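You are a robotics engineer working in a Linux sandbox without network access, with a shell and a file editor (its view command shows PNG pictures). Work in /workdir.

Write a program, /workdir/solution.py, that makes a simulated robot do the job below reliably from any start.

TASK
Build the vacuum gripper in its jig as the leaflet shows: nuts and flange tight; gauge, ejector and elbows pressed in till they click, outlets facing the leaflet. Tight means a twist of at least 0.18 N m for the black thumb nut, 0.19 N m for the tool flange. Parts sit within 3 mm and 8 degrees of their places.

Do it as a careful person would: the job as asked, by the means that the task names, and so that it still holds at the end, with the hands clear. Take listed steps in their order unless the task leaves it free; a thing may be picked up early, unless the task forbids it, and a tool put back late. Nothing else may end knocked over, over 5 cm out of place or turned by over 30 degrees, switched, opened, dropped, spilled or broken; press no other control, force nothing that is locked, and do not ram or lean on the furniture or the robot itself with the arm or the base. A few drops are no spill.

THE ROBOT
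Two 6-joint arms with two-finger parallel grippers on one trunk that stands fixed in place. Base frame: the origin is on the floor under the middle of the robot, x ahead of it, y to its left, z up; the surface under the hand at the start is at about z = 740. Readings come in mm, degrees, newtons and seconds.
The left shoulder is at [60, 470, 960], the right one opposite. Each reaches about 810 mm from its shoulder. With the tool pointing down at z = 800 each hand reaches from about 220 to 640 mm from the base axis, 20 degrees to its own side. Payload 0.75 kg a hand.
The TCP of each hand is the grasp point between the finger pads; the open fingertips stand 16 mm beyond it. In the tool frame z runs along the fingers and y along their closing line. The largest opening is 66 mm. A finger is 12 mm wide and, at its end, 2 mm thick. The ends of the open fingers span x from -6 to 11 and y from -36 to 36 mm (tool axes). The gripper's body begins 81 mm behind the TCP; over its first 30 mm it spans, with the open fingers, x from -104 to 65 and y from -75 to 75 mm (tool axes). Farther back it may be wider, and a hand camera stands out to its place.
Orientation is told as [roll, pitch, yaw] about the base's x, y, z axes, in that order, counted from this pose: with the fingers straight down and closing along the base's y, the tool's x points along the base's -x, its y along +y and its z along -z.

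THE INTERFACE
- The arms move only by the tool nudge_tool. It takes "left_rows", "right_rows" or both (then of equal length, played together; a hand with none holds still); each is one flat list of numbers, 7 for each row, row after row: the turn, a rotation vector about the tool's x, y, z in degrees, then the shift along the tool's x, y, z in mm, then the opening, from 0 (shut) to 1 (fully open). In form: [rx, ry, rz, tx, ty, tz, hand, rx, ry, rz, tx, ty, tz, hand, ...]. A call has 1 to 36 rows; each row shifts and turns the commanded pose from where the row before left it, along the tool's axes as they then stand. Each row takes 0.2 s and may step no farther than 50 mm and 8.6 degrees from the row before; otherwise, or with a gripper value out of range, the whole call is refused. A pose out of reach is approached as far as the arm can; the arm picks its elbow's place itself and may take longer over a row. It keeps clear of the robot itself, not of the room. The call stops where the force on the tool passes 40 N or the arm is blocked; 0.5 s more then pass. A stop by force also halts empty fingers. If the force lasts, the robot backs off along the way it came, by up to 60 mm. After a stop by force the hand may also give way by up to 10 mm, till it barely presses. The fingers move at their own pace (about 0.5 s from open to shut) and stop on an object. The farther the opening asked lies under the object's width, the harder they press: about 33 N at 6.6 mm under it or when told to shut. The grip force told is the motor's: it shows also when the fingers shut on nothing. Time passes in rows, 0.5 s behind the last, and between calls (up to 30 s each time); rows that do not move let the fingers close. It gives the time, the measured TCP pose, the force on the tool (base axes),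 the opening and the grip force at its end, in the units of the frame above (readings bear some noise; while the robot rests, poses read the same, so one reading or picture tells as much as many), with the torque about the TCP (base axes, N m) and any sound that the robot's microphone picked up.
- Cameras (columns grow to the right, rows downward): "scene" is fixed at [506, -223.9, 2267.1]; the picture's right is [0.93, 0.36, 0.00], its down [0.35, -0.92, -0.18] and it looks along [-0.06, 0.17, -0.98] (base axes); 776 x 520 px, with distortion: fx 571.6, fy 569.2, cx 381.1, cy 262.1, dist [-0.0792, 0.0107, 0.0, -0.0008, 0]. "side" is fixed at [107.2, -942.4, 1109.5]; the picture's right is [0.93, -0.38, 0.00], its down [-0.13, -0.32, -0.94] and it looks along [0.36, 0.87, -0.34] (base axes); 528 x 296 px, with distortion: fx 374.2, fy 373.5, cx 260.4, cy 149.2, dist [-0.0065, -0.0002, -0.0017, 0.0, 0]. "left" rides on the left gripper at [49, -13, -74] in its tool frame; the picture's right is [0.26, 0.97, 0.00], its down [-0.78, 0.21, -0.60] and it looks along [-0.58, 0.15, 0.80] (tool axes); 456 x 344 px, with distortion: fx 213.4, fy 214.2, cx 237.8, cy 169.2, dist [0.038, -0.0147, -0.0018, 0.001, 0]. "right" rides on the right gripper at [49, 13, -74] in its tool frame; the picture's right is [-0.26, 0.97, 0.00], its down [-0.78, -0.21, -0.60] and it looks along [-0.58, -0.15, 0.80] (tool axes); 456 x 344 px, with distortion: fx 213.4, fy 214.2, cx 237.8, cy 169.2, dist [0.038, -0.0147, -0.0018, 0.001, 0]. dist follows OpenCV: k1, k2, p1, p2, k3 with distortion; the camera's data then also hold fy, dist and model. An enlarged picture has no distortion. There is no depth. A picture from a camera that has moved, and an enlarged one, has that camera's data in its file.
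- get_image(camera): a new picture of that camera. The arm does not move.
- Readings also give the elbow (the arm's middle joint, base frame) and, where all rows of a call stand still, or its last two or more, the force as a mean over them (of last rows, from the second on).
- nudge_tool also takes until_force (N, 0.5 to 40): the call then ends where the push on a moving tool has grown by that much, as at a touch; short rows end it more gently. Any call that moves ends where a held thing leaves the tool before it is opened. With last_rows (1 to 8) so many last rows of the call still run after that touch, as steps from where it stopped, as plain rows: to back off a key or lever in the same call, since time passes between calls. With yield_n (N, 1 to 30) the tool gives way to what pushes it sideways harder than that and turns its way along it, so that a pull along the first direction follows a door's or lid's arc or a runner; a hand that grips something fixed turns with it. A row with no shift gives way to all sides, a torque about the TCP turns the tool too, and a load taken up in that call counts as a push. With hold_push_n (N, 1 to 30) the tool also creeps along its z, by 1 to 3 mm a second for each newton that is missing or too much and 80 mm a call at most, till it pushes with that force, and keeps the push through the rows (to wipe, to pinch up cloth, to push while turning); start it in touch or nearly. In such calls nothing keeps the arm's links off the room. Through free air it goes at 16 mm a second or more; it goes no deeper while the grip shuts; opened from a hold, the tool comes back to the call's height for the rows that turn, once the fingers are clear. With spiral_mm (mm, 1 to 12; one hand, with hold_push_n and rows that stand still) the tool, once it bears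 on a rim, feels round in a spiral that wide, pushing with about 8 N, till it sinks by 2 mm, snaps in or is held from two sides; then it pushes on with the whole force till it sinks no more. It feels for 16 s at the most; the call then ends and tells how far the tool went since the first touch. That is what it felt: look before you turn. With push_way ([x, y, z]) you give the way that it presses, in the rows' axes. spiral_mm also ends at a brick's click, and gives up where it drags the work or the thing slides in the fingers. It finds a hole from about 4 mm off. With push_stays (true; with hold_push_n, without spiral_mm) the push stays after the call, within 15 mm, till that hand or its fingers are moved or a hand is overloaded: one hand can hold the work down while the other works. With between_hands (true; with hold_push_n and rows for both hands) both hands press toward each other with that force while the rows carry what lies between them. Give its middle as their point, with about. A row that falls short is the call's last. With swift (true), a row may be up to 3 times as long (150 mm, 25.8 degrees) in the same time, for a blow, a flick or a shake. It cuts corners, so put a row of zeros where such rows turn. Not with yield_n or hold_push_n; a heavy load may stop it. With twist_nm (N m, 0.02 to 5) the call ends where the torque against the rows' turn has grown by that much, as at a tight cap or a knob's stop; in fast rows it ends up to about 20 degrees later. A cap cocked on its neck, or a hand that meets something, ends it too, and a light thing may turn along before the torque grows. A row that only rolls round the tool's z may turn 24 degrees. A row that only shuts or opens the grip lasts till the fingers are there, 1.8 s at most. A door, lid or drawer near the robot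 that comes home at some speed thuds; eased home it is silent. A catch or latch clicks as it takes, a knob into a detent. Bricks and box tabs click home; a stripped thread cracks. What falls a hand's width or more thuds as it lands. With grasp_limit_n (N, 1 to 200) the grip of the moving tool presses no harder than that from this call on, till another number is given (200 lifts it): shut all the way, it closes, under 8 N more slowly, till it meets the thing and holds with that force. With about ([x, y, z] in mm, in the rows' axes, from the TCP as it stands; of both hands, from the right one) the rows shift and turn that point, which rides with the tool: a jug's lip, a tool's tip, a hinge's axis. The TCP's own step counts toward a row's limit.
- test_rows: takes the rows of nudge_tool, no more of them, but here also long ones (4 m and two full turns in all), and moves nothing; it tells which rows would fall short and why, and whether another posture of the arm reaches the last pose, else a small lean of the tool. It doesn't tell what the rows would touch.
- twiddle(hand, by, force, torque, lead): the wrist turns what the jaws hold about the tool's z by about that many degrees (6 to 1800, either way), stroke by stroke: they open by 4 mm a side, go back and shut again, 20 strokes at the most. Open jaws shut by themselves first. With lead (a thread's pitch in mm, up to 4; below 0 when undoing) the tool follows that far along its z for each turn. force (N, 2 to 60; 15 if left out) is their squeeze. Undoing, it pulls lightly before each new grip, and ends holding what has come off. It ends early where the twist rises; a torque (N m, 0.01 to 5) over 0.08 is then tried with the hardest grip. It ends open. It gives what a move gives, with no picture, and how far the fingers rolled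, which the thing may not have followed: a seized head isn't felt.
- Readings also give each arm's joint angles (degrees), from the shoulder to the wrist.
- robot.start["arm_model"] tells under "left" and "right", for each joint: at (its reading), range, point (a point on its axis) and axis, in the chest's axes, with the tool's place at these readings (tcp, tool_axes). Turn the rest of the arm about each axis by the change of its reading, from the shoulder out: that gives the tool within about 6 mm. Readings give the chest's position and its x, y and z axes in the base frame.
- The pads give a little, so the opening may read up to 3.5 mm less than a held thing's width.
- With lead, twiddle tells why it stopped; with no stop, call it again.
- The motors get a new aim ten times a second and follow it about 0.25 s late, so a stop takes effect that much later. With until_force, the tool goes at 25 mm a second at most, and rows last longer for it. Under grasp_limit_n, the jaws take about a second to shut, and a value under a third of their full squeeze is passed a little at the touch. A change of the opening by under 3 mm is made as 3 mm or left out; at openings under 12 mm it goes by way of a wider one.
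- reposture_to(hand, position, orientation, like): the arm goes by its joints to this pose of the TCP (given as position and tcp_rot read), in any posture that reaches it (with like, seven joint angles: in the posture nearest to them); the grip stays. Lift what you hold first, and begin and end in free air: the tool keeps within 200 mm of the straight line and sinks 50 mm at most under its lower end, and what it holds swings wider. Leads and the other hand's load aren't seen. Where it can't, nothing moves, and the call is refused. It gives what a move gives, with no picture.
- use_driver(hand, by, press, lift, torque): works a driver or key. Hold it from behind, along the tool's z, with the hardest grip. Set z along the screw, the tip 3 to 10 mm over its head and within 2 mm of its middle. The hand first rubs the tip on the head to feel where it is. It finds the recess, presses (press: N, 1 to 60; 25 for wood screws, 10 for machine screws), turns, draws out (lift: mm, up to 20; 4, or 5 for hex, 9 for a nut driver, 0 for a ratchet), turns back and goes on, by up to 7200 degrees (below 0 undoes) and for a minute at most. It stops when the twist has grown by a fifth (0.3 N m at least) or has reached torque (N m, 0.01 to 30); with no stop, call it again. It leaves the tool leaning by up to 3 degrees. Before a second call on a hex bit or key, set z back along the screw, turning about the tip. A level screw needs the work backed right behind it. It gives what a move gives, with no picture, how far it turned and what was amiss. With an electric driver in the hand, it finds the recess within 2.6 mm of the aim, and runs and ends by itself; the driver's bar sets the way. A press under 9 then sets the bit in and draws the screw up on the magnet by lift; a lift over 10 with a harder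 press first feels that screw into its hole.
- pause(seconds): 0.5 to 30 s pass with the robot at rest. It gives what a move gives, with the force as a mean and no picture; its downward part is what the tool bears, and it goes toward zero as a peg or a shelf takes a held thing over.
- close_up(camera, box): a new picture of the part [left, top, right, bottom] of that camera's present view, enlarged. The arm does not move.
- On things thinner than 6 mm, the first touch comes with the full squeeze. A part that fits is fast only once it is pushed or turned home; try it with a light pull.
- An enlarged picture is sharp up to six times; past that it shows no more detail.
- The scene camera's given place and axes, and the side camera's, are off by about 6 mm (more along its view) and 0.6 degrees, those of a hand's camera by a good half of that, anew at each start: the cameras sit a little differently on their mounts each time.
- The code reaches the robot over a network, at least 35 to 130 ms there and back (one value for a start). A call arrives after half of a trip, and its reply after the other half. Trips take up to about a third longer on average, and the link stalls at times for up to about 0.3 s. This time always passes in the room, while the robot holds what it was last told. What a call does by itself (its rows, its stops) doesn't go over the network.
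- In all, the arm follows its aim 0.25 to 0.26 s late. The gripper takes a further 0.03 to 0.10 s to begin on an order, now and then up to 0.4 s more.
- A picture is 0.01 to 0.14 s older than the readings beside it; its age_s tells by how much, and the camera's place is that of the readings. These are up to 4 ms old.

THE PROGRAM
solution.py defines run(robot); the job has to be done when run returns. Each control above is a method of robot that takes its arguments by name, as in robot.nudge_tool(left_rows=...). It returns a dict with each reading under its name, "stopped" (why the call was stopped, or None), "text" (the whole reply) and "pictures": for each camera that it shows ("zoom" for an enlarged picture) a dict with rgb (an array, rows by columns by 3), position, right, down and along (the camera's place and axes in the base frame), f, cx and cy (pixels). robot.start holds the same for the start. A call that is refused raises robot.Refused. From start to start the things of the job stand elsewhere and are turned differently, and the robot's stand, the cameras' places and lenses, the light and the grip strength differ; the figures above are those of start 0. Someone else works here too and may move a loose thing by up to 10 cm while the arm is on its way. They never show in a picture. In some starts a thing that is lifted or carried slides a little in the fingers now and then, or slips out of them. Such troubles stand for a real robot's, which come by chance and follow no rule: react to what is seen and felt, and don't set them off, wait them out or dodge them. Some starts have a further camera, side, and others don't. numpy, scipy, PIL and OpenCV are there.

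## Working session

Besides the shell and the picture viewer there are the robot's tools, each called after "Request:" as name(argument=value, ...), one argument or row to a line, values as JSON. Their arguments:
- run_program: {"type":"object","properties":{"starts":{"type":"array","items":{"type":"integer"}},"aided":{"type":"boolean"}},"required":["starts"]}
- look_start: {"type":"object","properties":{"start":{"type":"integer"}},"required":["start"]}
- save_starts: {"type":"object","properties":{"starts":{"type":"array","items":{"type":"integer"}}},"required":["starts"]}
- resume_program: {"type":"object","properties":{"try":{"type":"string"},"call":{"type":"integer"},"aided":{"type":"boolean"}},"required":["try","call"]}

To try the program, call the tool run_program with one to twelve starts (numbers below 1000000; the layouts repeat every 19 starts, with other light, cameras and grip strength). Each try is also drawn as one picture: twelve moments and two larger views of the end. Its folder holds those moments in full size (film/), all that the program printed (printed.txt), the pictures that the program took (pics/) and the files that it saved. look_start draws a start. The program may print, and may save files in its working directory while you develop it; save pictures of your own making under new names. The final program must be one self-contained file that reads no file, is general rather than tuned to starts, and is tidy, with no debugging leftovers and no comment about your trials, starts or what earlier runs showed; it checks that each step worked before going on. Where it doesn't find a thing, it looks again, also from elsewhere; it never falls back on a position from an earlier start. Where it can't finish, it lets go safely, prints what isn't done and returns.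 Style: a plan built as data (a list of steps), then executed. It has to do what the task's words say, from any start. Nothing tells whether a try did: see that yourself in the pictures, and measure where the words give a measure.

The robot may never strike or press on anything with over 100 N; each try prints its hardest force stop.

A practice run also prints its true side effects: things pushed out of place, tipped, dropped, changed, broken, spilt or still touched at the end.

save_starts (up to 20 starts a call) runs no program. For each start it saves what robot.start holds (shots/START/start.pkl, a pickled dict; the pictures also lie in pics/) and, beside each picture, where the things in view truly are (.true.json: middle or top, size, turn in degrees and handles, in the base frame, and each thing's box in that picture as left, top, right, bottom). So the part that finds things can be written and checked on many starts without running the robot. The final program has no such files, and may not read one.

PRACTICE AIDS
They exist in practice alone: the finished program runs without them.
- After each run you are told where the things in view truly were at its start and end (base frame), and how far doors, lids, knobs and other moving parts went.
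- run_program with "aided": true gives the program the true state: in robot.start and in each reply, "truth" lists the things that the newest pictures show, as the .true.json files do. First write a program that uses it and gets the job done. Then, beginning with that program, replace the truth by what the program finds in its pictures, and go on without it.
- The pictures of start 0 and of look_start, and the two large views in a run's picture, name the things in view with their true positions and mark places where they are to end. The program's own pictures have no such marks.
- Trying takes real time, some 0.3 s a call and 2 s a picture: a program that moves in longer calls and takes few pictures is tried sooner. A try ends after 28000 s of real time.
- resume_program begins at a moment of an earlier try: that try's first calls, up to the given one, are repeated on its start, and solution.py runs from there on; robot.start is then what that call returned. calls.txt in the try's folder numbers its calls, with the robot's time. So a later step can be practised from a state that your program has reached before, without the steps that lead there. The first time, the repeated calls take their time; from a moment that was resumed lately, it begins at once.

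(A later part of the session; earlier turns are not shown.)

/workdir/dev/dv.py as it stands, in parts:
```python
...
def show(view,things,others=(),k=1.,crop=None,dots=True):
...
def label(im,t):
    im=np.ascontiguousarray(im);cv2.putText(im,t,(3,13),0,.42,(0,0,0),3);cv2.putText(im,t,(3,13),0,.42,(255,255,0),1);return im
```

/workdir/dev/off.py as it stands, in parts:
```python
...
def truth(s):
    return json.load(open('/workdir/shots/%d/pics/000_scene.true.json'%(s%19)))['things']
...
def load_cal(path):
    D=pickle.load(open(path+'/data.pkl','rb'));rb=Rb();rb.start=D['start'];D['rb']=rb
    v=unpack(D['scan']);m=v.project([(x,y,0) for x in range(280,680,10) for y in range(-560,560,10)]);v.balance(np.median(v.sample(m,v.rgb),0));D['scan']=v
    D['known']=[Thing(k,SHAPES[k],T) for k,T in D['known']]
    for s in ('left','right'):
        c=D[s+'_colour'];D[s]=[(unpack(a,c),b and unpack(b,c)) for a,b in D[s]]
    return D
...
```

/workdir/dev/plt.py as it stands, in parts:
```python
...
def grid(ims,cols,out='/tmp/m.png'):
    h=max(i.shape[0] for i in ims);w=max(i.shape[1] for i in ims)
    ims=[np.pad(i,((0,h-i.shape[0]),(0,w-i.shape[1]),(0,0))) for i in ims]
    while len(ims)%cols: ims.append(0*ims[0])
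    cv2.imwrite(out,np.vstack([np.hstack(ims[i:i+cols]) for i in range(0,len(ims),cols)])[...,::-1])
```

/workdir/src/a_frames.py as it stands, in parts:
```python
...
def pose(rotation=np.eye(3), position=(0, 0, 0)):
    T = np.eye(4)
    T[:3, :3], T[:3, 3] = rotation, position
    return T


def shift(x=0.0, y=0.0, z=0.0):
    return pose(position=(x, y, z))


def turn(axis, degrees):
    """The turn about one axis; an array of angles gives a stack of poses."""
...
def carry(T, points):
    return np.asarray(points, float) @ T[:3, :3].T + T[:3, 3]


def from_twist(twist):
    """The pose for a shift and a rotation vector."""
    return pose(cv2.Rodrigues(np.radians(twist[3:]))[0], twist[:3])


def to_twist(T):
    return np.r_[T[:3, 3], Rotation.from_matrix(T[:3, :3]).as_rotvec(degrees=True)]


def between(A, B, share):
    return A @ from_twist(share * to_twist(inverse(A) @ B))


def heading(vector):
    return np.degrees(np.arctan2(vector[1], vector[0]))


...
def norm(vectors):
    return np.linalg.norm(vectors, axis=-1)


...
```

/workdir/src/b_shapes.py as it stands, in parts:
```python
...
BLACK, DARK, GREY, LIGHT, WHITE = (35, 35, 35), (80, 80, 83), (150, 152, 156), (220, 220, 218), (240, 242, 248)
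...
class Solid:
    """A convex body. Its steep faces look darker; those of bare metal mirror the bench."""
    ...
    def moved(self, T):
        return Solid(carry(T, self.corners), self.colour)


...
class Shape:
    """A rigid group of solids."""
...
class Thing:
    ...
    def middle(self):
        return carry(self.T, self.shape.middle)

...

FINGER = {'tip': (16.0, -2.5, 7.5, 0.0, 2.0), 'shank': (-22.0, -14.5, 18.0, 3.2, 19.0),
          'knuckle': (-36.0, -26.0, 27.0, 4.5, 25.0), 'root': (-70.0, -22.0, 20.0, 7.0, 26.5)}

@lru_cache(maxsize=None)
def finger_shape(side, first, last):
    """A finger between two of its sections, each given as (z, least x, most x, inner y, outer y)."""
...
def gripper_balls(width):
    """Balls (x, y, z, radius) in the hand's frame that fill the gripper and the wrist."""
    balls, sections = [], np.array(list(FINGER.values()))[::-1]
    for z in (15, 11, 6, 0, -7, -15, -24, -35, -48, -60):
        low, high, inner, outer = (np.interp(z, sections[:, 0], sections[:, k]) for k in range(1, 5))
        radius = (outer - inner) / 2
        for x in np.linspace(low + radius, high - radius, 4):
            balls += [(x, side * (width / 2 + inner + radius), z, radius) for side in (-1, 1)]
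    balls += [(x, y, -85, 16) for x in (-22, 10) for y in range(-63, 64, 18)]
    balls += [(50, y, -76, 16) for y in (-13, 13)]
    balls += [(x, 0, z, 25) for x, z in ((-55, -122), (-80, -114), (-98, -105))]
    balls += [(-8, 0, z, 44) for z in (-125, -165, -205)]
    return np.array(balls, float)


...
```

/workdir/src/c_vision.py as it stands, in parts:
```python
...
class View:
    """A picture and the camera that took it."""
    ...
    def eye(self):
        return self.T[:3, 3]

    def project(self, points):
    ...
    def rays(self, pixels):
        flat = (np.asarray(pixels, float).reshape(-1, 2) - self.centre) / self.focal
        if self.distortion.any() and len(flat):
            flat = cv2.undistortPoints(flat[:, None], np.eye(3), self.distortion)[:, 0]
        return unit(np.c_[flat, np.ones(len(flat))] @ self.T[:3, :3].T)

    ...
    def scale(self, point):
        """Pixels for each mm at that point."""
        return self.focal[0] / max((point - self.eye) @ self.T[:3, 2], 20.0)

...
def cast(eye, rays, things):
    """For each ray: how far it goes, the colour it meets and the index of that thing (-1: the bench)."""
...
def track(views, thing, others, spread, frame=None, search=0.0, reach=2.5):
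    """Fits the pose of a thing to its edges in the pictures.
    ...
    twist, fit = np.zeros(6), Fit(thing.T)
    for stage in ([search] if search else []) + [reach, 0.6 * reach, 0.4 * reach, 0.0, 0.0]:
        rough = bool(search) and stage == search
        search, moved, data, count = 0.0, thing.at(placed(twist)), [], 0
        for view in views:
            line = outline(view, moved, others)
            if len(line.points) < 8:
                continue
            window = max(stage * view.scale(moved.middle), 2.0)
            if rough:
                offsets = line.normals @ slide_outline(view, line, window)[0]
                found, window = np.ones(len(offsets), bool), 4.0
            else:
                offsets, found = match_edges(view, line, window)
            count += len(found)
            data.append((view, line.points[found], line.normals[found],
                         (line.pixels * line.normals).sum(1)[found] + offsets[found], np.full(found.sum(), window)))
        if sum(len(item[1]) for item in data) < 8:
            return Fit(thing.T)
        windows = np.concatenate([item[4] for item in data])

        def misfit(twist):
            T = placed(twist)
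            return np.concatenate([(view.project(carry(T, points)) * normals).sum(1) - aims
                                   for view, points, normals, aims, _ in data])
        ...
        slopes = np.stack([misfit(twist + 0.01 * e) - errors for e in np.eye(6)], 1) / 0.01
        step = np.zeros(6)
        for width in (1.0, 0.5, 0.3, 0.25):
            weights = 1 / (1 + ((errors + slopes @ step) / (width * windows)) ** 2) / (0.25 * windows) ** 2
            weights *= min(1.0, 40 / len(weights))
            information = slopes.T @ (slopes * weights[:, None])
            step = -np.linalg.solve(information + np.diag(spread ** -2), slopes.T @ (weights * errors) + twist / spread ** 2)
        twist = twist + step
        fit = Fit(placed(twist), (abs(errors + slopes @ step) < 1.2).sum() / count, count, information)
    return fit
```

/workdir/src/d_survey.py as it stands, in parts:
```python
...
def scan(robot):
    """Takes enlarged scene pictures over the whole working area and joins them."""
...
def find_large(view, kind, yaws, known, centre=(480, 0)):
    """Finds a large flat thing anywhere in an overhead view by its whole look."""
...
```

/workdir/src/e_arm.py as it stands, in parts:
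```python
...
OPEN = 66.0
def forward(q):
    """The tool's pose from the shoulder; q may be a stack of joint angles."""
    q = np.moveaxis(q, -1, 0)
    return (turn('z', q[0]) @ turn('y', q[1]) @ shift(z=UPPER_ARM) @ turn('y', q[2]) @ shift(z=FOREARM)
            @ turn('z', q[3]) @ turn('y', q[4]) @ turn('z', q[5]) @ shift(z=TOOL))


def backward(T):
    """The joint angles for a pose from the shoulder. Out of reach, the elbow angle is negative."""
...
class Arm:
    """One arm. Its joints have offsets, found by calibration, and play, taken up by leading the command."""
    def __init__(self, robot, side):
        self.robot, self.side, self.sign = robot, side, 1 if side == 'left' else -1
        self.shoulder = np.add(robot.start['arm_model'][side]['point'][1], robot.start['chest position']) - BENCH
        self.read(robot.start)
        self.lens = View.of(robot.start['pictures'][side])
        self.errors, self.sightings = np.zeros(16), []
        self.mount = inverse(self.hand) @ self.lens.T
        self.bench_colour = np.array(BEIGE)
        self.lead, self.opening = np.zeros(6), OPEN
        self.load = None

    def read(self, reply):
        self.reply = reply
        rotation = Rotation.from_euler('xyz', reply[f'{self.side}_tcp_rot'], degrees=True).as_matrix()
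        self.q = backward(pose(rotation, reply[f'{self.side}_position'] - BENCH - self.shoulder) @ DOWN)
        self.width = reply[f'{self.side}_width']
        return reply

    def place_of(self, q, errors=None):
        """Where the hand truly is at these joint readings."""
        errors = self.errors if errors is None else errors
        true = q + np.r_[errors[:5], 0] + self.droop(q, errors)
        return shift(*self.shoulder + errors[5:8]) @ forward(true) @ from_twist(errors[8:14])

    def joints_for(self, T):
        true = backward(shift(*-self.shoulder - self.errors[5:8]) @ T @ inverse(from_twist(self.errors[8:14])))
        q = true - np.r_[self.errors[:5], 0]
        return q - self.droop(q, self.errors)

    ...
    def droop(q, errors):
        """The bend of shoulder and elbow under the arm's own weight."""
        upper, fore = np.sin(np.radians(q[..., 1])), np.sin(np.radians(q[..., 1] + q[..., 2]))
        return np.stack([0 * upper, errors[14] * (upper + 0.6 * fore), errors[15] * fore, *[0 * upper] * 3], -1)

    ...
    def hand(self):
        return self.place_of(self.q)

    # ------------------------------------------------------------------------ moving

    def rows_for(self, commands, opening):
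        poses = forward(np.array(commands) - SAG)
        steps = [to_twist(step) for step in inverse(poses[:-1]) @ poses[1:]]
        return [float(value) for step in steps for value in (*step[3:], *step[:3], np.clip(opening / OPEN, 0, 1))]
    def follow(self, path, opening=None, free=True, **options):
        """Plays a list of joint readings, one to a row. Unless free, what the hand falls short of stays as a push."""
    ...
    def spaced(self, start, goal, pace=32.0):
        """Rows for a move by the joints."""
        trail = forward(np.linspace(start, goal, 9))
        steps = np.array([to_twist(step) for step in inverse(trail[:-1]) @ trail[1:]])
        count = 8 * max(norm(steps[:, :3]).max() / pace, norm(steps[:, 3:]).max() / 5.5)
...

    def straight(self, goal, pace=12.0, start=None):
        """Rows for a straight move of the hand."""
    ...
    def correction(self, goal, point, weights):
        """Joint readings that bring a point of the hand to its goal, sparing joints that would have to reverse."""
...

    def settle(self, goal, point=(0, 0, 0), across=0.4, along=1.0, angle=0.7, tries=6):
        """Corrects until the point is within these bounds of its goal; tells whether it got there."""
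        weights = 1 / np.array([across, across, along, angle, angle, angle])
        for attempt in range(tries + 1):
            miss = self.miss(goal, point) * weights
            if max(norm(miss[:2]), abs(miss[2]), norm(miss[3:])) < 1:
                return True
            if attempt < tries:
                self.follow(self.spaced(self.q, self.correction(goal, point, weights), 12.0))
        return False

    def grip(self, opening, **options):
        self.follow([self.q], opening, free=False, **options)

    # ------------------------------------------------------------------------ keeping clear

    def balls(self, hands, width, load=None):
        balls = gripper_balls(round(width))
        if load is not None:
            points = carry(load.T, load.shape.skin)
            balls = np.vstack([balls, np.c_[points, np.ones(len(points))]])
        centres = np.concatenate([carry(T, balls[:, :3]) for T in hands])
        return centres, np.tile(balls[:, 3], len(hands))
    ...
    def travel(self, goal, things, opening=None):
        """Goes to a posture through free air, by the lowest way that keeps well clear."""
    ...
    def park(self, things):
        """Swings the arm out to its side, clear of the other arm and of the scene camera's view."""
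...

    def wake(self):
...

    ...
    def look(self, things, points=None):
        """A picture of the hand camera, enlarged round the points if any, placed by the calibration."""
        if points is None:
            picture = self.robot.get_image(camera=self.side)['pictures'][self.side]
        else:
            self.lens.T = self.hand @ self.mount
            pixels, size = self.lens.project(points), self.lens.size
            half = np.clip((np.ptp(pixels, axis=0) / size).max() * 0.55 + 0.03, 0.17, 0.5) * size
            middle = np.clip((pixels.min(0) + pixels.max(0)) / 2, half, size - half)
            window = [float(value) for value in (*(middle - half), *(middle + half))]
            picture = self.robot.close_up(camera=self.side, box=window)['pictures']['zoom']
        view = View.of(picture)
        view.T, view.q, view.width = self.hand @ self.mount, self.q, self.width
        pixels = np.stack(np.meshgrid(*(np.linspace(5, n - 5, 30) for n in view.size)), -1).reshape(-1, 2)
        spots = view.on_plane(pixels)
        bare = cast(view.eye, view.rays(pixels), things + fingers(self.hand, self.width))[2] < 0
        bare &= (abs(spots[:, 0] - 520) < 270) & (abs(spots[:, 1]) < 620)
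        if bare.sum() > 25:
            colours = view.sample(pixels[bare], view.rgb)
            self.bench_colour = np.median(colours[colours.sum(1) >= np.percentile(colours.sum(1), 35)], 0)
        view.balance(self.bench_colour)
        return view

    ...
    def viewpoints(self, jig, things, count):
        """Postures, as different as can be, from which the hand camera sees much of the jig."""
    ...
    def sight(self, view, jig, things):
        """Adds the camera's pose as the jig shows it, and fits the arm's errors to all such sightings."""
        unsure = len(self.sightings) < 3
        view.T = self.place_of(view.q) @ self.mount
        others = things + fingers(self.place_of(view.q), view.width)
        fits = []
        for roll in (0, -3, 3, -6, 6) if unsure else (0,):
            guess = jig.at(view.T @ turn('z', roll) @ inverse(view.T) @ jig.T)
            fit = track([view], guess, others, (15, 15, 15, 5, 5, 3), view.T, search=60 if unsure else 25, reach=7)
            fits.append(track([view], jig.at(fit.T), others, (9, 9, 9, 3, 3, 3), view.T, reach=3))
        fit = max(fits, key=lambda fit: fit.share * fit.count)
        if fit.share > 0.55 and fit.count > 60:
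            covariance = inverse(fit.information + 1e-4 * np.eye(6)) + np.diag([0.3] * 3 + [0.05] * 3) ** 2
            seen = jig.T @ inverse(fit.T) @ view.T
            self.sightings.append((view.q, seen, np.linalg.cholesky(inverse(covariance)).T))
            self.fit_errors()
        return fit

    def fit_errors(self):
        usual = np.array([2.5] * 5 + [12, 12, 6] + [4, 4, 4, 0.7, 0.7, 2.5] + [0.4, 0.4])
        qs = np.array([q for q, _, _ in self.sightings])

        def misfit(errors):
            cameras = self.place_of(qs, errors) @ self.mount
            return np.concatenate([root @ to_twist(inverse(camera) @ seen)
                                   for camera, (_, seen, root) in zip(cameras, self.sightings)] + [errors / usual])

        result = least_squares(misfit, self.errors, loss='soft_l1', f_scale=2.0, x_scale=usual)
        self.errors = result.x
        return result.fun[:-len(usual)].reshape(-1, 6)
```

```bash
cd /workdir; python3 - <<'E'
s=open('src/b_shapes.py').read()
a=s.index("FINGER = {");b=s.index("@lru_cache(maxsize=None)\ndef gripper_balls")
s=s[:a]+'''# Sections of a finger in the hand's frame, from the tip back: z, least x, most x, inner y, outer y.
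FINGER = np.array([(15.95, -1.94, 8.1, 0.0, 1.45), (-10.0, -10.9, 13.2, 2.45, 13.2), (-22.0, -15.5, 18.0, 3.4, 19.0),
                   (-36.0, -26.0, 27.0, 4.5, 25.0), (-70.0, -22.0, 20.0, 7.0, 26.5)])
TIP = np.array([2.8, 0.0, 16.0])


@lru_cache(maxsize=64)
def finger_shape(width, first, last):
    pairs = zip(FINGER[first:last], FINGER[first + 1:])
    return Shape(*(Solid([(x, side * (width / 2 + y), s[0]) for s in pair for x in s[1:3] for y in s[3:]], BLACK)
                   for pair in pairs for side in (-1, 1)))


def fingers(hand, width, first=0, last=4):
    return Thing('fingers', finger_shape(round(width, 1), first, last), hand)


'''+s[b:]
s=s.replace("np.array(list(FINGER.values()))[::-1]","FINGER[::-1]")
open('src/b_shapes.py','w').write(s)

s=open('src/c_vision.py').read()
s=s.replace("""(line.pixels * line.normals).sum(1)[found] + offsets[found], np.full(found.sum(), window)))""",
"""(line.pixels * line.normals).sum(1)[found] + offsets[found], np.full(found.sum(), window)))""")
s=s.replace("window = max(stage * view.scale(moved.middle), 2.0)","window = max(max(stage, 0.7) * view.scale(moved.middle), 2.0)")
s=s.replace("(abs(errors + slopes @ step) < 1.2).sum()","(abs(errors + slopes @ step) < 0.6 * windows).sum()")
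open('src/c_vision.py','w').write(s)

s=open('src/e_arm.py').read()
s=s.replace("""        self.errors, self.sightings = np.zeros(16), []
        self.mount = inverse(self.hand) @ self.lens.T
""","""        self.errors, self.sightings = np.zeros(17), []
        self.told_mount = inverse(self.hand) @ self.lens.T
""")
s=s.replace("""        true = q + np.r_[errors[:5], 0] + self.droop(q, errors)
        return shift(*self.shoulder + errors[5:8]) @ forward(true) @ from_twist(errors[8:14])
""","""        return shift(*self.shoulder + errors[6:9]) @ forward(q + errors[:6] + self.droop(q, errors))
""")
s=s.replace("""        true = backward(shift(*-self.shoulder - self.errors[5:8]) @ T @ inverse(from_twist(self.errors[8:14])))
        q = true - np.r_[self.errors[:5], 0]
""","""        q = backward(shift(*-self.shoulder - self.errors[6:9]) @ T) - self.errors[:6]
""")
s=s.replace("errors[14] * (upper + 0.6 * fore), errors[15] * fore","errors[15] * (upper + 0.6 * fore), errors[16] * fore")
s=s.replace("""        return self.place_of(self.q)

""","""        return self.place_of(self.q)

    @property
    def mount(self):
        return self.told_mount @ from_twist(self.errors[9:15])

""",1)
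s=s.replace("things + fingers(self.hand, self.width)","things + [fingers(self.hand, self.width)]").replace("things + fingers(self.place_of(view.q), view.width)","things + [fingers(self.place_of(view.q), view.width)]")
a=s.index("        if fit.share > 0.55 and fit.count > 60:")
s=s[:a]+'''        if fit.share > 0.55 and fit.count > 60:
            self.learn(view.q, jig.T @ inverse(fit.T) @ view.T, fit, 0.3, 0.05)
        return fit

    def sight_fingers(self, views):
        """Adds the camera's place on the hand as the fingertips show it."""
        hand, width = self.hand, views[0].width
        for view in views:
            view.T = hand @ self.mount
        fit = track(views, fingers(hand, width, 0, 1), [fingers(hand, width, 1)], (3, 3, 3, 0.4, 0.4, 0.4), views[0].T, reach=4)
        if fit.share > 0.5:
            self.learn(None, inverse(fit.T) @ views[0].T, fit, 0.15, 0.1)
        return fit

    def learn(self, q, seen, fit, blur, turn_blur):
        """Fits the arm's errors to all sightings: joint offsets, shoulder place, camera mount and droop."""
        covariance = inverse(fit.information + 1e-4 * np.eye(6)) + np.diag([blur] * 3 + [turn_blur] * 3) ** 2
        self.sightings.append((q, seen, np.linalg.cholesky(inverse(covariance)).T))
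        usual = np.array([2.5] * 6 + [12, 12, 6] + [4, 4, 6, 0.45, 0.45, 0.45] + [0.4, 0.4])

        def misfit(errors):
            mount = self.told_mount @ from_twist(errors[9:15])
            return np.concatenate([root @ to_twist(inverse(mount if q is None else self.place_of(q, errors) @ mount) @ seen)
                                   for q, seen, root in self.sightings] + [errors / usual])

        result = least_squares(misfit, self.errors, loss='soft_l1', f_scale=2.0, x_scale=usual)
        self.errors, self.residuals = result.x, result.fun[:-len(usual)].reshape(-1, 6)
'''
open('src/e_arm.py','w').write(s)
E
cat > /tmp/a.py <<'E'
import sys; sys.path.insert(0,'/workdir/dev')
from off import *
for s in (0,21,43):
  D=load_cal('/workdir/runs/010_start%d'%s)
  for side in ('left','right'):
    a=Arm(D['rb'],side);jig=D['known'][0];t=time.time()
    sh=[a.sight(v,jig,D['known'][1:]).share for v,z in D[side]];e0=a.errors.copy();r0=np.sqrt((a.residuals**2).mean())
    f=a.sight_fingers([v for v,z in D[side] if v.width>65])
    print(s,side,np.array(sh),'f %.2f %d'%(f.share,f.count),'rms %.2f %.2f'%(r0,np.sqrt((a.residuals**2).mean())),a.residuals[-1],'%.1fs'%(time.time()-t));print('  ',e0,'\n  ',a.errors)
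E
python3 /tmp/a.py
```

```text
0 left [0.78 0.81 0.85 0.72 0.82 0.93 0.88 0.85 0.9  0.85] f 0.98 765 rms 1.01 0.99 [ 0.54  0.43 -0.21 -0.33  0.1   0.14] 4.9s
   [-1.51  0.3  -0.41  4.47  0.26  0.85  0.61  4.38 -0.68  3.94  1.67  9.27 -0.24  0.64  0.41  0.08 -0.14] 
   [-1.48  0.24 -0.48  4.48  0.28  0.78  0.45  3.91 -1.28  4.38  2.2   8.84 -0.2   0.54  0.49  0.11 -0.05]
0 right [0.69 0.79 0.76 0.68 0.77 0.79 0.83 0.78 0.77 0.74] f 0.92 720 rms 1.14 1.09 [-0.38  0.3  -0.05 -0.14 -0.05 -0.01] 4.8s
   [-0.31 -0.84 -0.07  0.64  0.95  0.75  2.11  7.98 -3.49 -0.25  0.97  4.36 -0.08 -0.39 -0.24  0.13  0.23] 
   [-0.34 -0.88 -0.09  0.63  0.96  0.67  1.87  8.33 -3.76 -0.46  1.22  4.23 -0.06 -0.4  -0.19  0.15  0.26]
21 left [0.71 0.85 0.81 0.82 0.82 0.71 0.82 0.73 0.72 0.81] f 0.99 630 rms 1.15 1.11 [-0.22  0.26  0.28 -0.18  0.19  0.16] 3.9s
   [ 0.03  0.3  -0.56 -1.02  0.05  0.97 13.95  5.49  0.55 -1.38  2.96 -9.36  0.03 -0.02  0.04 -0.06  0.18] 
   [ 0.04  0.3  -0.5  -1.02  0.02  0.88 13.75  5.64  0.74 -1.51  3.04 -9.02  0.06 -0.06  0.16 -0.07  0.12]
21 right [0.73 0.82 0.83 0.74 0.76 0.79 0.69 0.76 0.71 0.76] f 0.99 645 rms 1.09 1.04 [-0.13 -0.26 -0.03  0.14  0.05  0.22] 3.5s
   [ 0.09  0.33 -0.33 -0.73  1.74  1.08 17.84  4.55  0.97  1.77 -0.67 -0.39 -0.22  0.11  0.1   0.03  0.11] 
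   [ 0.08  0.38 -0.34 -0.73  1.73  0.82 17.74  4.58  1.28  1.77 -1.04 -0.29 -0.26 -0.    0.32  0.01  0.1 ]
43 left [0.24 0.81 0.9  0.71 0.67 0.7  0.78 0.87 0.88 0.65] f 0.94 645 rms 0.97 0.97 [-0.97 -0.1   0.3  -0.05 -0.1  -0.53] 5.1s
   [-0.64 -0.29 -0.37  3.57  1.44  1.95  9.87  0.88 -5.21  5.62 -1.02 -2.56  0.38  0.13  0.11  0.17 -0.18] 
   [-0.61 -0.25 -0.18  3.52  1.35  2.33  9.44  1.4  -4.15  4.51 -1.47 -1.67  0.4   0.42 -0.1   0.13 -0.37]
43 right [0.61 0.85 0.88 0.66 0.79 0.79 0.67 0.76 0.71 0.79] f 0.94 605 rms 1.00 1.00 [-0.76  0.3   0.53 -0.07  0.01  0.25] 4.0s
   [ 0.77 -0.4  -0.04 -1.19  2.39  1.95 21.94  5.42 -2.01  1.4  -4.1  -5.89  0.12 -0.13 -0.04  0.12 -0.05] 
   [ 0.78 -0.37  0.02 -1.19  2.32  1.59 21.7   5.11 -1.61  1.09 -4.16 -5.2   0.17 -0.24  0.3   0.1  -0.09]
```

```bash
cd /workdir; python3 - <<'E'
s=open('src/e_arm.py').read()
a=s.index("    def settle(");b=s.index("    # ------------------------------------------------------------------------ keeping clear")
s=s[:a]+'''    def settle(self, goal, point=TIP, across=0.8, along=1.5, angle=1.2, tries=5):
        """Corrects until the point is within these bounds of its goal; tells whether it got there."""
        weights = 1 / np.array([across, across, along, angle, angle, angle])
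        for attempt in range(tries + 1):
            miss = self.miss(goal, point) * weights
            if max(norm(miss[:2]), abs(miss[2]), norm(miss[3:])) < 1:
                return True
            if attempt < tries:
                self.follow(self.spaced(self.q, self.q + 0.8 * (self.correction(goal, point, weights) - self.q), 12.0))
        return False

    def lower(self, goal, point, pace=1.5, push=4.0):
        """Lowers a point of the hand step by step, steering it over its goal, till it is there or lags by push.

        Gives the height that is left.
        """
        weights, lag = 1 / np.array([0.5, 0.5, 1.0, 1.5, 1.5, 1.5]), 0.0
        height = -self.miss(goal, point)[2]
        while height > 0.4 and lag < push and not self.reply['stopped']:
            step = min(pace, height + 0.5)
            aim = shift(z=height - step) @ between(shift(z=-height) @ self.hand, goal, 0.7)
            self.follow(self.spaced(self.q, self.correction(aim, point, weights), 12.0), free=lag < 1.5)
            before, height = height, -self.miss(goal, point)[2]
            lag = max(0.0, lag + step - (before - height))
        return height

    def grip(self, opening, **options):
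        self.follow([self.q], opening, free=False, **options)

'''+s[b:]
open('src/e_arm.py','w').write(s)
E
cat > src/g_cell.py <<'E'
# ---------------------------------------------------------------------------- handling parts

@dataclass(eq=False)
class Grasp:
    """The hand's pose in a part's frame and the part's width between the fingers."""
    hand: np.ndarray
    width: float

    @property
    def opening(self):
        return min(self.width + 16, OPEN)


def grasp_at(centre, closing, approach, width, depth):
    """The grasp whose fingertips pass the centre by depth."""
    axes = np.column_stack([np.cross(closing, approach), closing, approach])
    return Grasp(pose(axes, centre - axes @ (TIP - [0, 0, depth])), width)


class Cell:
    """The two arms and what is known about the things on the bench."""

    def __init__(self, robot):
        self.robot = robot
        self.arms = [Arm(robot, 'left'), Arm(robot, 'right')]
        self.things = []

    def besides(self, *things):
        return [thing for thing in self.things if thing not in things]

    def clear_view(self):
        for arm in self.arms:
            arm.park(self.things)

    def use(self, arm):
        for other in self.arms:
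            if other is not arm:
                other.park(self.things)
        arm.wake()

    def calibrate(self, arm):
        self.use(arm)
        views = []
        for q in arm.viewpoints(self.jig, self.things, 10):
            arm.travel(q, self.things, OPEN)
            views.append(arm.look(self.things))
            arm.sight(views[-1], self.jig, self.besides(self.jig))
        arm.sight_fingers(views)

    def scenery(self, arm, *without):
        held = [arm.load.at(arm.hand @ arm.load.T)] if arm.load else []
        return [*self.besides(*without), *held, fingers(arm.hand, arm.width)]

    def measure(self, arm, thing, spread, search=0.0):
        """Measures a thing on the bench with the hand camera."""
        view = arm.look(self.scenery(arm), carry(thing.T, thing.shape.corners) + [[[-search]], [[search]]] * np.array([1, 1, 0]))
        fit = track([view], thing, self.scenery(arm, thing), spread, search=search)
        thing.T = fit.T
        return fit

    def inspect(self, arm):
        """Measures the part in the fingers."""
        part = arm.load.at(arm.hand @ arm.load.T)
        view = arm.look(self.scenery(arm), carry(part.T, part.shape.corners))
        fit = track([view], part, [*self.things, fingers(arm.hand, arm.width)], (3, 0.7, 2, 3, 6, 3), arm.hand @ shift(*TIP), reach=4)
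        arm.load.T = inverse(arm.hand) @ fit.T
        return fit

    def pick(self, arm, part, grasp):
        self.use(arm)
        arm.travel(arm.joints_for(part.T @ grasp.hand @ shift(z=-55)), self.things, grasp.opening)
        self.measure(arm, part, (8, 8, 0.5, 0.3, 0.3, 8), search=15)
        goal = part.T @ grasp.hand
        arm.follow(arm.straight(shift(z=8) @ goal @ shift(z=-8)))
        arm.settle(shift(z=8) @ goal @ shift(z=-8), along=3)
        arm.follow(arm.straight(shift(z=5) @ goal, 6))
        arm.lower(goal, TIP, 2.5)
        arm.settle(goal, across=1.2)
        arm.grip(0)
        held = inverse(arm.hand) @ part.T
        arm.load = part.at(shift(y=-(held @ grasp.hand)[1, 3]) @ held)
        self.things.remove(part)
        arm.follow(arm.straight(shift(z=40) @ arm.hand))
        return self.inspect(arm)
E
python3 - <<'E'
s=open('/workdir/src/e_arm.py').read()
s=s.replace("pixels, size = self.lens.project(points), self.lens.size","pixels, size = self.lens.project(points).reshape(-1, 2), self.lens.size")
s=s.replace("cast(view.eye, view.rays(pixels), things + [fingers(self.hand, self.width)])[2] < 0","cast(view.eye, view.rays(pixels), things)[2] < 0")
open('/workdir/src/e_arm.py','w').write(s)
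s=open('/workdir/src/g_cell.py').read()
s=s.replace("views.append(arm.look(self.things))","views.append(arm.look(self.scenery(arm)))")
open('/workdir/src/g_cell.py','w').write(s)
E
cat > dev/rig.py <<'E'
"""dev harness: logging robot proxy, overlays of every track(), checkpoints."""
import dv, traceback, os
from off import *
LOG=open('out.txt','w');SHEET=[]
def log(*a): print(*a,file=LOG,flush=True)
class Proxy:
    def __init__(s,robot): s._r=robot;s.start=robot.start;s.Refused=robot.Refused;s.calls=0;s.t=0
    def __getattr__(s,n):
        f=getattr(s._r,n)
        def g(**k):
            r=f(**k);s.calls+=1;s.t=r.get('t',s.t);s.last=r
            extra=[l for l in r['text'].splitlines() if not l.startswith(('t:','left_','right_','chest'))] if n not in('get_image','close_up') else []
            if extra: log('    [%d %s]'%(s.calls,n),' | '.join(extra)[:400])
            return r
        return g
_track=dv.track;REC=[True]
def rtrack(views,thing,others,*a,**k):
    f=_track(views,thing,others,*a,**k)
    if REC[0] and thing.kind not in('jig','fingers'):
        t=thing.at(f.T);d=to_twist(shift(*-thing.middle)@f.T@inverse(thing.T)@shift(*thing.middle))
        log('  #%d track %s share %.2f n %d moved'%(len(SHEET),thing.kind,f.share,f.count),d.round(1))
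        SHEET.append(label(show(views[0],[t],others,k=300/456),'%d %s %.2f'%(len(SHEET),thing.kind,f.share)))
    return f
dv.track=rtrack
def snap(robot,cam,P=None,r=60,txt=''):
    if P is None: im=robot.get_image(camera=cam)['pictures'][cam]['rgb']
    else:
        v=View.of(robot.start['pictures'][cam]) if cam in robot.start['pictures'] else CAMS[cam];c=v.project(P);h=r*v.scale(np.array(P))*np.array([1.33,1])
        im=robot.close_up(camera=cam,box=[float(x) for x in (*(c-h),*(c+h))])['pictures']['zoom']['rgb']
    SHEET.append(label(cv2.resize(im,(300,226),interpolation=cv2.INTER_AREA),'%d %s %s'%(len(SHEET),cam,txt)))
CAMS={}
def save(cell,name):
    rb=cell.robot;cell.robot=None
    for a in cell.arms: a.robot=None
    pickle.dump((cell,{c:View.of(rb.start['pictures'][c]) for c in ('scene','side') if c in rb.start['pictures']} or CAMS,rb.calls),open(name+'.pkl','wb'));cell.robot=rb
    for a in cell.arms: a.robot=rb
    log('== saved',name,'at call',rb.calls)
def load(robot,path):
    cell,cams,calls=pickle.load(open('/workdir/runs/'+path+'.pkl','rb'));CAMS.update(cams);cell.robot=robot;robot.calls=calls
    for a in cell.arms: a.robot=robot
    return cell
def guarded(f):
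    def run(robot):
        try: f(Proxy(robot))
        except Exception: log(traceback.format_exc());print('EXC')
        if SHEET:
            for i in range(0,len(SHEET),30): grid(SHEET[i:i+30],5,'sheet%d.png'%(i//30))
    return run
def setup(robot,s):
    cell=Cell(robot);cell.clear_view();v=scan(robot);REC[0]=False
    cell.jig=find_large(v,'jig',(-3,0,3),[])[0];cell.things=[cell.jig]
    cell.things.append(find_large(v,'holder',range(-12,13,4),cell.things)[0])
    off=None
    for t in sorted(truth(s),key=lambda t:t['name']!='vacuum bar'):
        k=t['name'].split()[-1];c=np.array(t['centre'])-BENCH
        if k=='ejector': continue
        th=Thing(k,SHAPES[k],shift(*c[:2])@turn('z',t['yaw']+(90 if k=='bar' else 0)))
        if off is not None: th.T=shift(*off)@th.T
        th.T=_track([v],th,cell.things,(20,20,.01,.01,.01,3),search=25 if off is None else 12).T
        if off is None: off=th.T[:2,3]-c[:2];cell.bar=th
        cell.things.append(th)
    cell.scan=v
    for a in cell.arms: cell.calibrate(a);log(a.side,len(a.sightings),a.errors)
    REC[0]=True;return cell
def near(cell,kind,x,y): return min([t for t in cell.things if t.kind==kind],key=lambda t:norm(t.middle[:2]-[x,y]))
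def down_grasp(part,z,width,depth,yaw,lean=0):
    """hand yaw/lean given in the world"""
    R=(inverse(part.T)@turn('z',yaw)@turn('y',-lean)@DOWN)[:3,:3]
    return grasp_at(np.array([0,0,z]),R[:,1],R[:,2],width,depth)
def st(a,txt=''):
    r=a.reply;s=a.side;log('  %s t%.0f tip'%(txt,r['t']),carry(a.hand,TIP).round(1),'w %.1f g %.0f F'%(a.width,r[s+'_grip_force']),r[s+'_force'],'M',r[s+'_moment'])
E
cat > solution.py <<'E'
import sys; sys.path.insert(0,'/workdir/dev')
from rig import *
@guarded
def run(robot):
    cell=setup(robot,0);cell.use(cell.arms[0]);save(cell,'c0')
    a=cell.arms[0];p=near(cell,'plunger',437,322)
    goal=cell.jig.T@shift(0,135,8)
    p.T=p.T@turn('z',-90*round(heading(p.T[:,0])/90))
    cell.pick(a,p,down_grasp(p,72,10,2,-20));st(a,'picked');log(to_twist(a.hand@a.load.T))
    H=goal@inverse(a.load.T)
    a.travel(a.joints_for(shift(z=45)@H),cell.things);cell.inspect(a);log(to_twist(a.hand@a.load.T))
    H=goal@inverse(a.load.T);pt=a.load.T[:3,3]
    a.follow(a.straight(shift(z=20)@H));a.settle(shift(z=20)@H,pt,along=3)
    h=a.lower(H,pt,2.);st(a,'lowered %.1f'%h);log(a.miss(H,pt));cell.inspect(a);snap(robot,'side',goal[:3,3]+[0,0,40])
    a.grip(26);p.T=a.hand@a.load.T;a.load=None;cell.things.append(p);a.follow(a.straight(shift(z=60)@a.hand))
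    cell.measure(a,p,(3,3,1,2,2,5),5);log(to_twist(inverse(goal)@p.T));snap(robot,'scene',goal[:3,3]);save(cell,'c1')
E
```

```text
(no output)
```

Request:
run_program(
  starts=[0],
)

```text
start 0: the program ran to its end; ended at 148 s after 101 calls; force stops 0; side effects: none; picture: runs/017_start0/film.png
truly, at the start (base frame, mm): suction plunger middle [691.0, 283.0, 788.0], turned -151.0 degrees; blue spring middle [530.0, 293.0, 756.0], turned -170.0 degrees; suction plunger middle [437.0, 322.0, 788.0], turned 93.0 degrees; blue spring middle [430.0, 544.0, 756.0], turned 105.0 degrees; suction plunger middle [317.0, 191.0, 788.0], turned 164.0 degrees; blue spring middle [313.0, 358.0, 756.0], turned 104.0 degrees; suction plunger middle [258.0, 477.0, 788.0], turned -143.0 degrees; blue spring middle [539.0, 496.0, 756.0], turned -169.0 degrees; vacuum bar middle [542.0, 51.0, 750.0], turned -87.0 degrees; black thumb nut middle [603.0, -385.0, 747.0], turned -18.0 degrees; black thumb nut middle [546.0, -385.0, 747.0], turned -170.0 degrees; black thumb nut middle [238.0, -98.0, 747.0], turned -14.0 degrees; black thumb nut middle [329.0, -146.0, 747.0], turned 163.0 degrees; tool flange middle [323.0, 95.0, 766.0], turned 61.0 degrees; vacuum gauge middle [261.0, -397.0, 763.0], turned 18.0 degrees; vacuum ejector middle [485.0, -184.0, 750.0], turned -41.0 degrees
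truly, at the end (base frame, mm): suction plunger middle [691.0, 283.0, 788.0], turned -151.0 degrees; blue spring middle [530.0, 293.0, 756.0], turned -170.0 degrees; suction plunger middle [421.0, 186.0, 796.0], turned 89.0 degrees; blue spring middle [430.0, 544.0, 756.0], turned 105.0 degrees; suction plunger middle [317.0, 191.0, 788.0], turned 164.0 degrees; blue spring middle [313.0, 358.0, 756.0], turned 104.0 degrees; suction plunger middle [258.0, 477.0, 788.0], turned -143.0 degrees; blue spring middle [539.0, 496.0, 756.0], turned -169.0 degrees; vacuum bar middle [542.0, 51.0, 750.0], turned -87.0 degrees; black thumb nut middle [603.0, -385.0, 747.0], turned -18.0 degrees; black thumb nut middle [546.0, -385.0, 747.0], turned -170.0 degrees; black thumb nut middle [238.0, -98.0, 747.0], turned -14.0 degrees; black thumb nut middle [329.0, -146.0, 747.0], turned 163.0 degrees; tool flange middle [323.0, 95.0, 766.0], turned 61.0 degrees; vacuum gauge middle [261.0, -397.0, 763.0], turned 18.0 degrees; vacuum ejector middle [485.0, -184.0, 750.0], turned -41.0 degrees
```

```bash
cd /workdir; cat runs/017_start0/out.txt
```

```text
    [1 nudge_tool] left joints allow a turn about the tool's z of: [170.0, -170.0]
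    [2 nudge_tool] left joints allow a turn about the tool's z of: [170.0, -170.0]
    [3 nudge_tool] right joints allow a turn about the tool's z of: [170.0, -170.0]
    [4 nudge_tool] right joints allow a turn about the tool's z of: [170.0, -170.0]
    [20 nudge_tool] left joints allow a turn about the tool's z of: [170.0, -170.0]
    [21 nudge_tool] left joints allow a turn about the tool's z of: [220.0, -130.0]
    [23 nudge_tool] left joints allow a turn about the tool's z of: [210.0, -130.0]
    [25 nudge_tool] left joints allow a turn about the tool's z of: [260.0, -80.0]
    [27 nudge_tool] left joints allow a turn about the tool's z of: [230.0, -110.0]
    [29 nudge_tool] left joints allow a turn about the tool's z of: [180.0, -160.0]
    [31 nudge_tool] left joints allow a turn about the tool's z of: [90.0, -250.0]
    [33 nudge_tool] left joints allow a turn about the tool's z of: [130.0, -220.0]
    [35 nudge_tool] left joints allow a turn about the tool's z of: [80.0, -270.0]
    [37 nudge_tool] left joints allow a turn about the tool's z of: [30.0, -320.0]
    [39 nudge_tool] left joints allow a turn about the tool's z of: [80.0, -270.0]
left 11 [-1.46  0.21 -0.5   4.48  0.33  0.81  0.52  3.47 -1.7   4.33  2.2   8.72 -0.18  0.57  0.49  0.07 -0.01]
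    [41 nudge_tool] left joints allow a turn about the tool's z of: [170.0, -170.0]
    [42 nudge_tool] left joints allow a turn about the tool's z of: [170.0, -170.0]
    [43 nudge_tool] right joints allow a turn about the tool's z of: [170.0, -170.0]
    [44 nudge_tool] right joints allow a turn about the tool's z of: [150.0, -200.0]
    [46 nudge_tool] right joints allow a turn about the tool's z of: [140.0, -200.0]
    [48 nudge_tool] right joints allow a turn about the tool's z of: [70.0, -270.0]
    [50 nudge_tool] right joints allow a turn about the tool's z of: [50.0, -290.0]
    [52 nudge_tool] right joints allow a turn about the tool's z of: [100.0, -240.0]
    [54 nudge_tool] right joints allow a turn about the tool's z of: [140.0, -200.0]
    [56 nudge_tool] right joints allow a turn about the tool's z of: [200.0, -150.0]
    [58 nudge_tool] right joints allow a turn about the tool's z of: [260.0, -80.0]
    [60 nudge_tool] right joints allow a turn about the tool's z of: [290.0, -50.0]
    [62 nudge_tool] right joints allow a turn about the tool's z of: [270.0, -80.0]
right 11 [-0.49 -0.64 -0.28  0.68  0.96  0.49  1.04  8.96 -3.92 -0.46  1.13  4.26 -0.15 -0.38 -0.17  0.05  0.34]
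    [64 nudge_tool] right joints allow a turn about the tool's z of: [170.0, -170.0]
    [65 nudge_tool] right joints allow a turn about the tool's z of: [170.0, -170.0]
    [66 nudge_tool] left joints allow a turn about the tool's z of: [170.0, -170.0]
== saved c0 at call 66
    [67 nudge_tool] left joints allow a turn about the tool's z of: [170.0, -170.0]
  #0 track plunger share 0.89 n 153 moved [-0.2 -1.3 -0.  -0.   0.1  0.1]
    [69 nudge_tool] left joints allow a turn about the tool's z of: [170.0, -170.0]
    [70 nudge_tool] left joints allow a turn about the tool's z of: [170.0, -170.0]
    [71 nudge_tool] left joints allow a turn about the tool's z of: [170.0, -170.0]
    [72 nudge_tool] left joints allow a turn about the tool's z of: [170.0, -170.0]
    [73 nudge_tool] left joints allow a turn about the tool's z of: [170.0, -170.0]
    [74 nudge_tool] left joints allow a turn about the tool's z of: [170.0, -170.0]
    [75 nudge_tool] left joints allow a turn about the tool's z of: [170.0, -170.0]
    [76 nudge_tool] left joints allow a turn about the tool's z of: [170.0, -170.0]
    [77 nudge_tool] left joints allow a turn about the tool's z of: [170.0, -170.0]
    [78 nudge_tool] left joints allow a turn about the tool's z of: [170.0, -170.0]
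  #1 track plunger share 0.81 n 134 moved [ 0.4 -0.2 -0.2  0.5  0.3 -0.2]
  picked t131 tip [436.8 327.1 108.6] w 8.7 g 33 F [-0.4, 1.1, -4.3] M [-0.05, -0.08, 0.04]
[436.93 327.24  38.24   0.55   0.64   3.24]
    [80 nudge_tool] left joints allow a turn about the tool's z of: [190.0, -160.0]
  #2 track plunger share 0.80 n 133 moved [-0.2  0.   0.  -0.1 -0.5 -0.1]
[422.05 189.46  55.52  -0.19  -0.56  -0.81]
    [82 nudge_tool] left joints allow a turn about the tool's z of: [190.0, -160.0]
    [83 nudge_tool] left joints allow a turn about the tool's z of: [190.0, -160.0]
    [84 nudge_tool] left joints allow a turn about the tool's z of: [190.0, -160.0]
    [85 nudge_tool] left joints allow a turn about the tool's z of: [190.0, -160.0]
    [86 nudge_tool] left joints allow a turn about the tool's z of: [190.0, -160.0]
    [87 nudge_tool] left joints allow a turn about the tool's z of: [190.0, -160.0]
    [88 nudge_tool] left joints allow a turn about the tool's z of: [190.0, -160.0]
    [89 nudge_tool] left joints allow a turn about the tool's z of: [190.0, -160.0]
    [90 nudge_tool] left joints allow a turn about the tool's z of: [190.0, -160.0]
    [91 nudge_tool] left joints allow a turn about the tool's z of: [190.0, -160.0]
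    [92 nudge_tool] left joints allow a turn about the tool's z of: [190.0, -160.0]
    [93 nudge_tool] left joints allow a turn about the tool's z of: [190.0, -160.0]
    [94 nudge_tool] left joints allow a turn about the tool's z of: [190.0, -160.0]
    [95 nudge_tool] left joints allow a turn about the tool's z of: [190.0, -160.0]
  lowered 3.0 t145 tip [422.  191.9  81.4] w 8.7 g 32 F [0.3, 0.6, 5.8] M [0.12, 0.25, -0.1]
[-1.7  -0.24 -3.04 -0.43  0.5  -0.32]
  #3 track plunger share 0.77 n 160 moved [-0.1 -0.   0.1 -0.   1.  -1.1]
    [98 nudge_tool] left joints allow a turn about the tool's z of: [190.0, -160.0]
    [99 nudge_tool] left joints allow a turn about the tool's z of: [190.0, -160.0]
  #5 track plunger share 0.85 n 148 moved [-1.1  1.6 -1.6 -0.1 -0.  -0.5]
[ 0.88  0.61  0.5   0.05  0.08 -1.22]
== saved c1 at call 101
```

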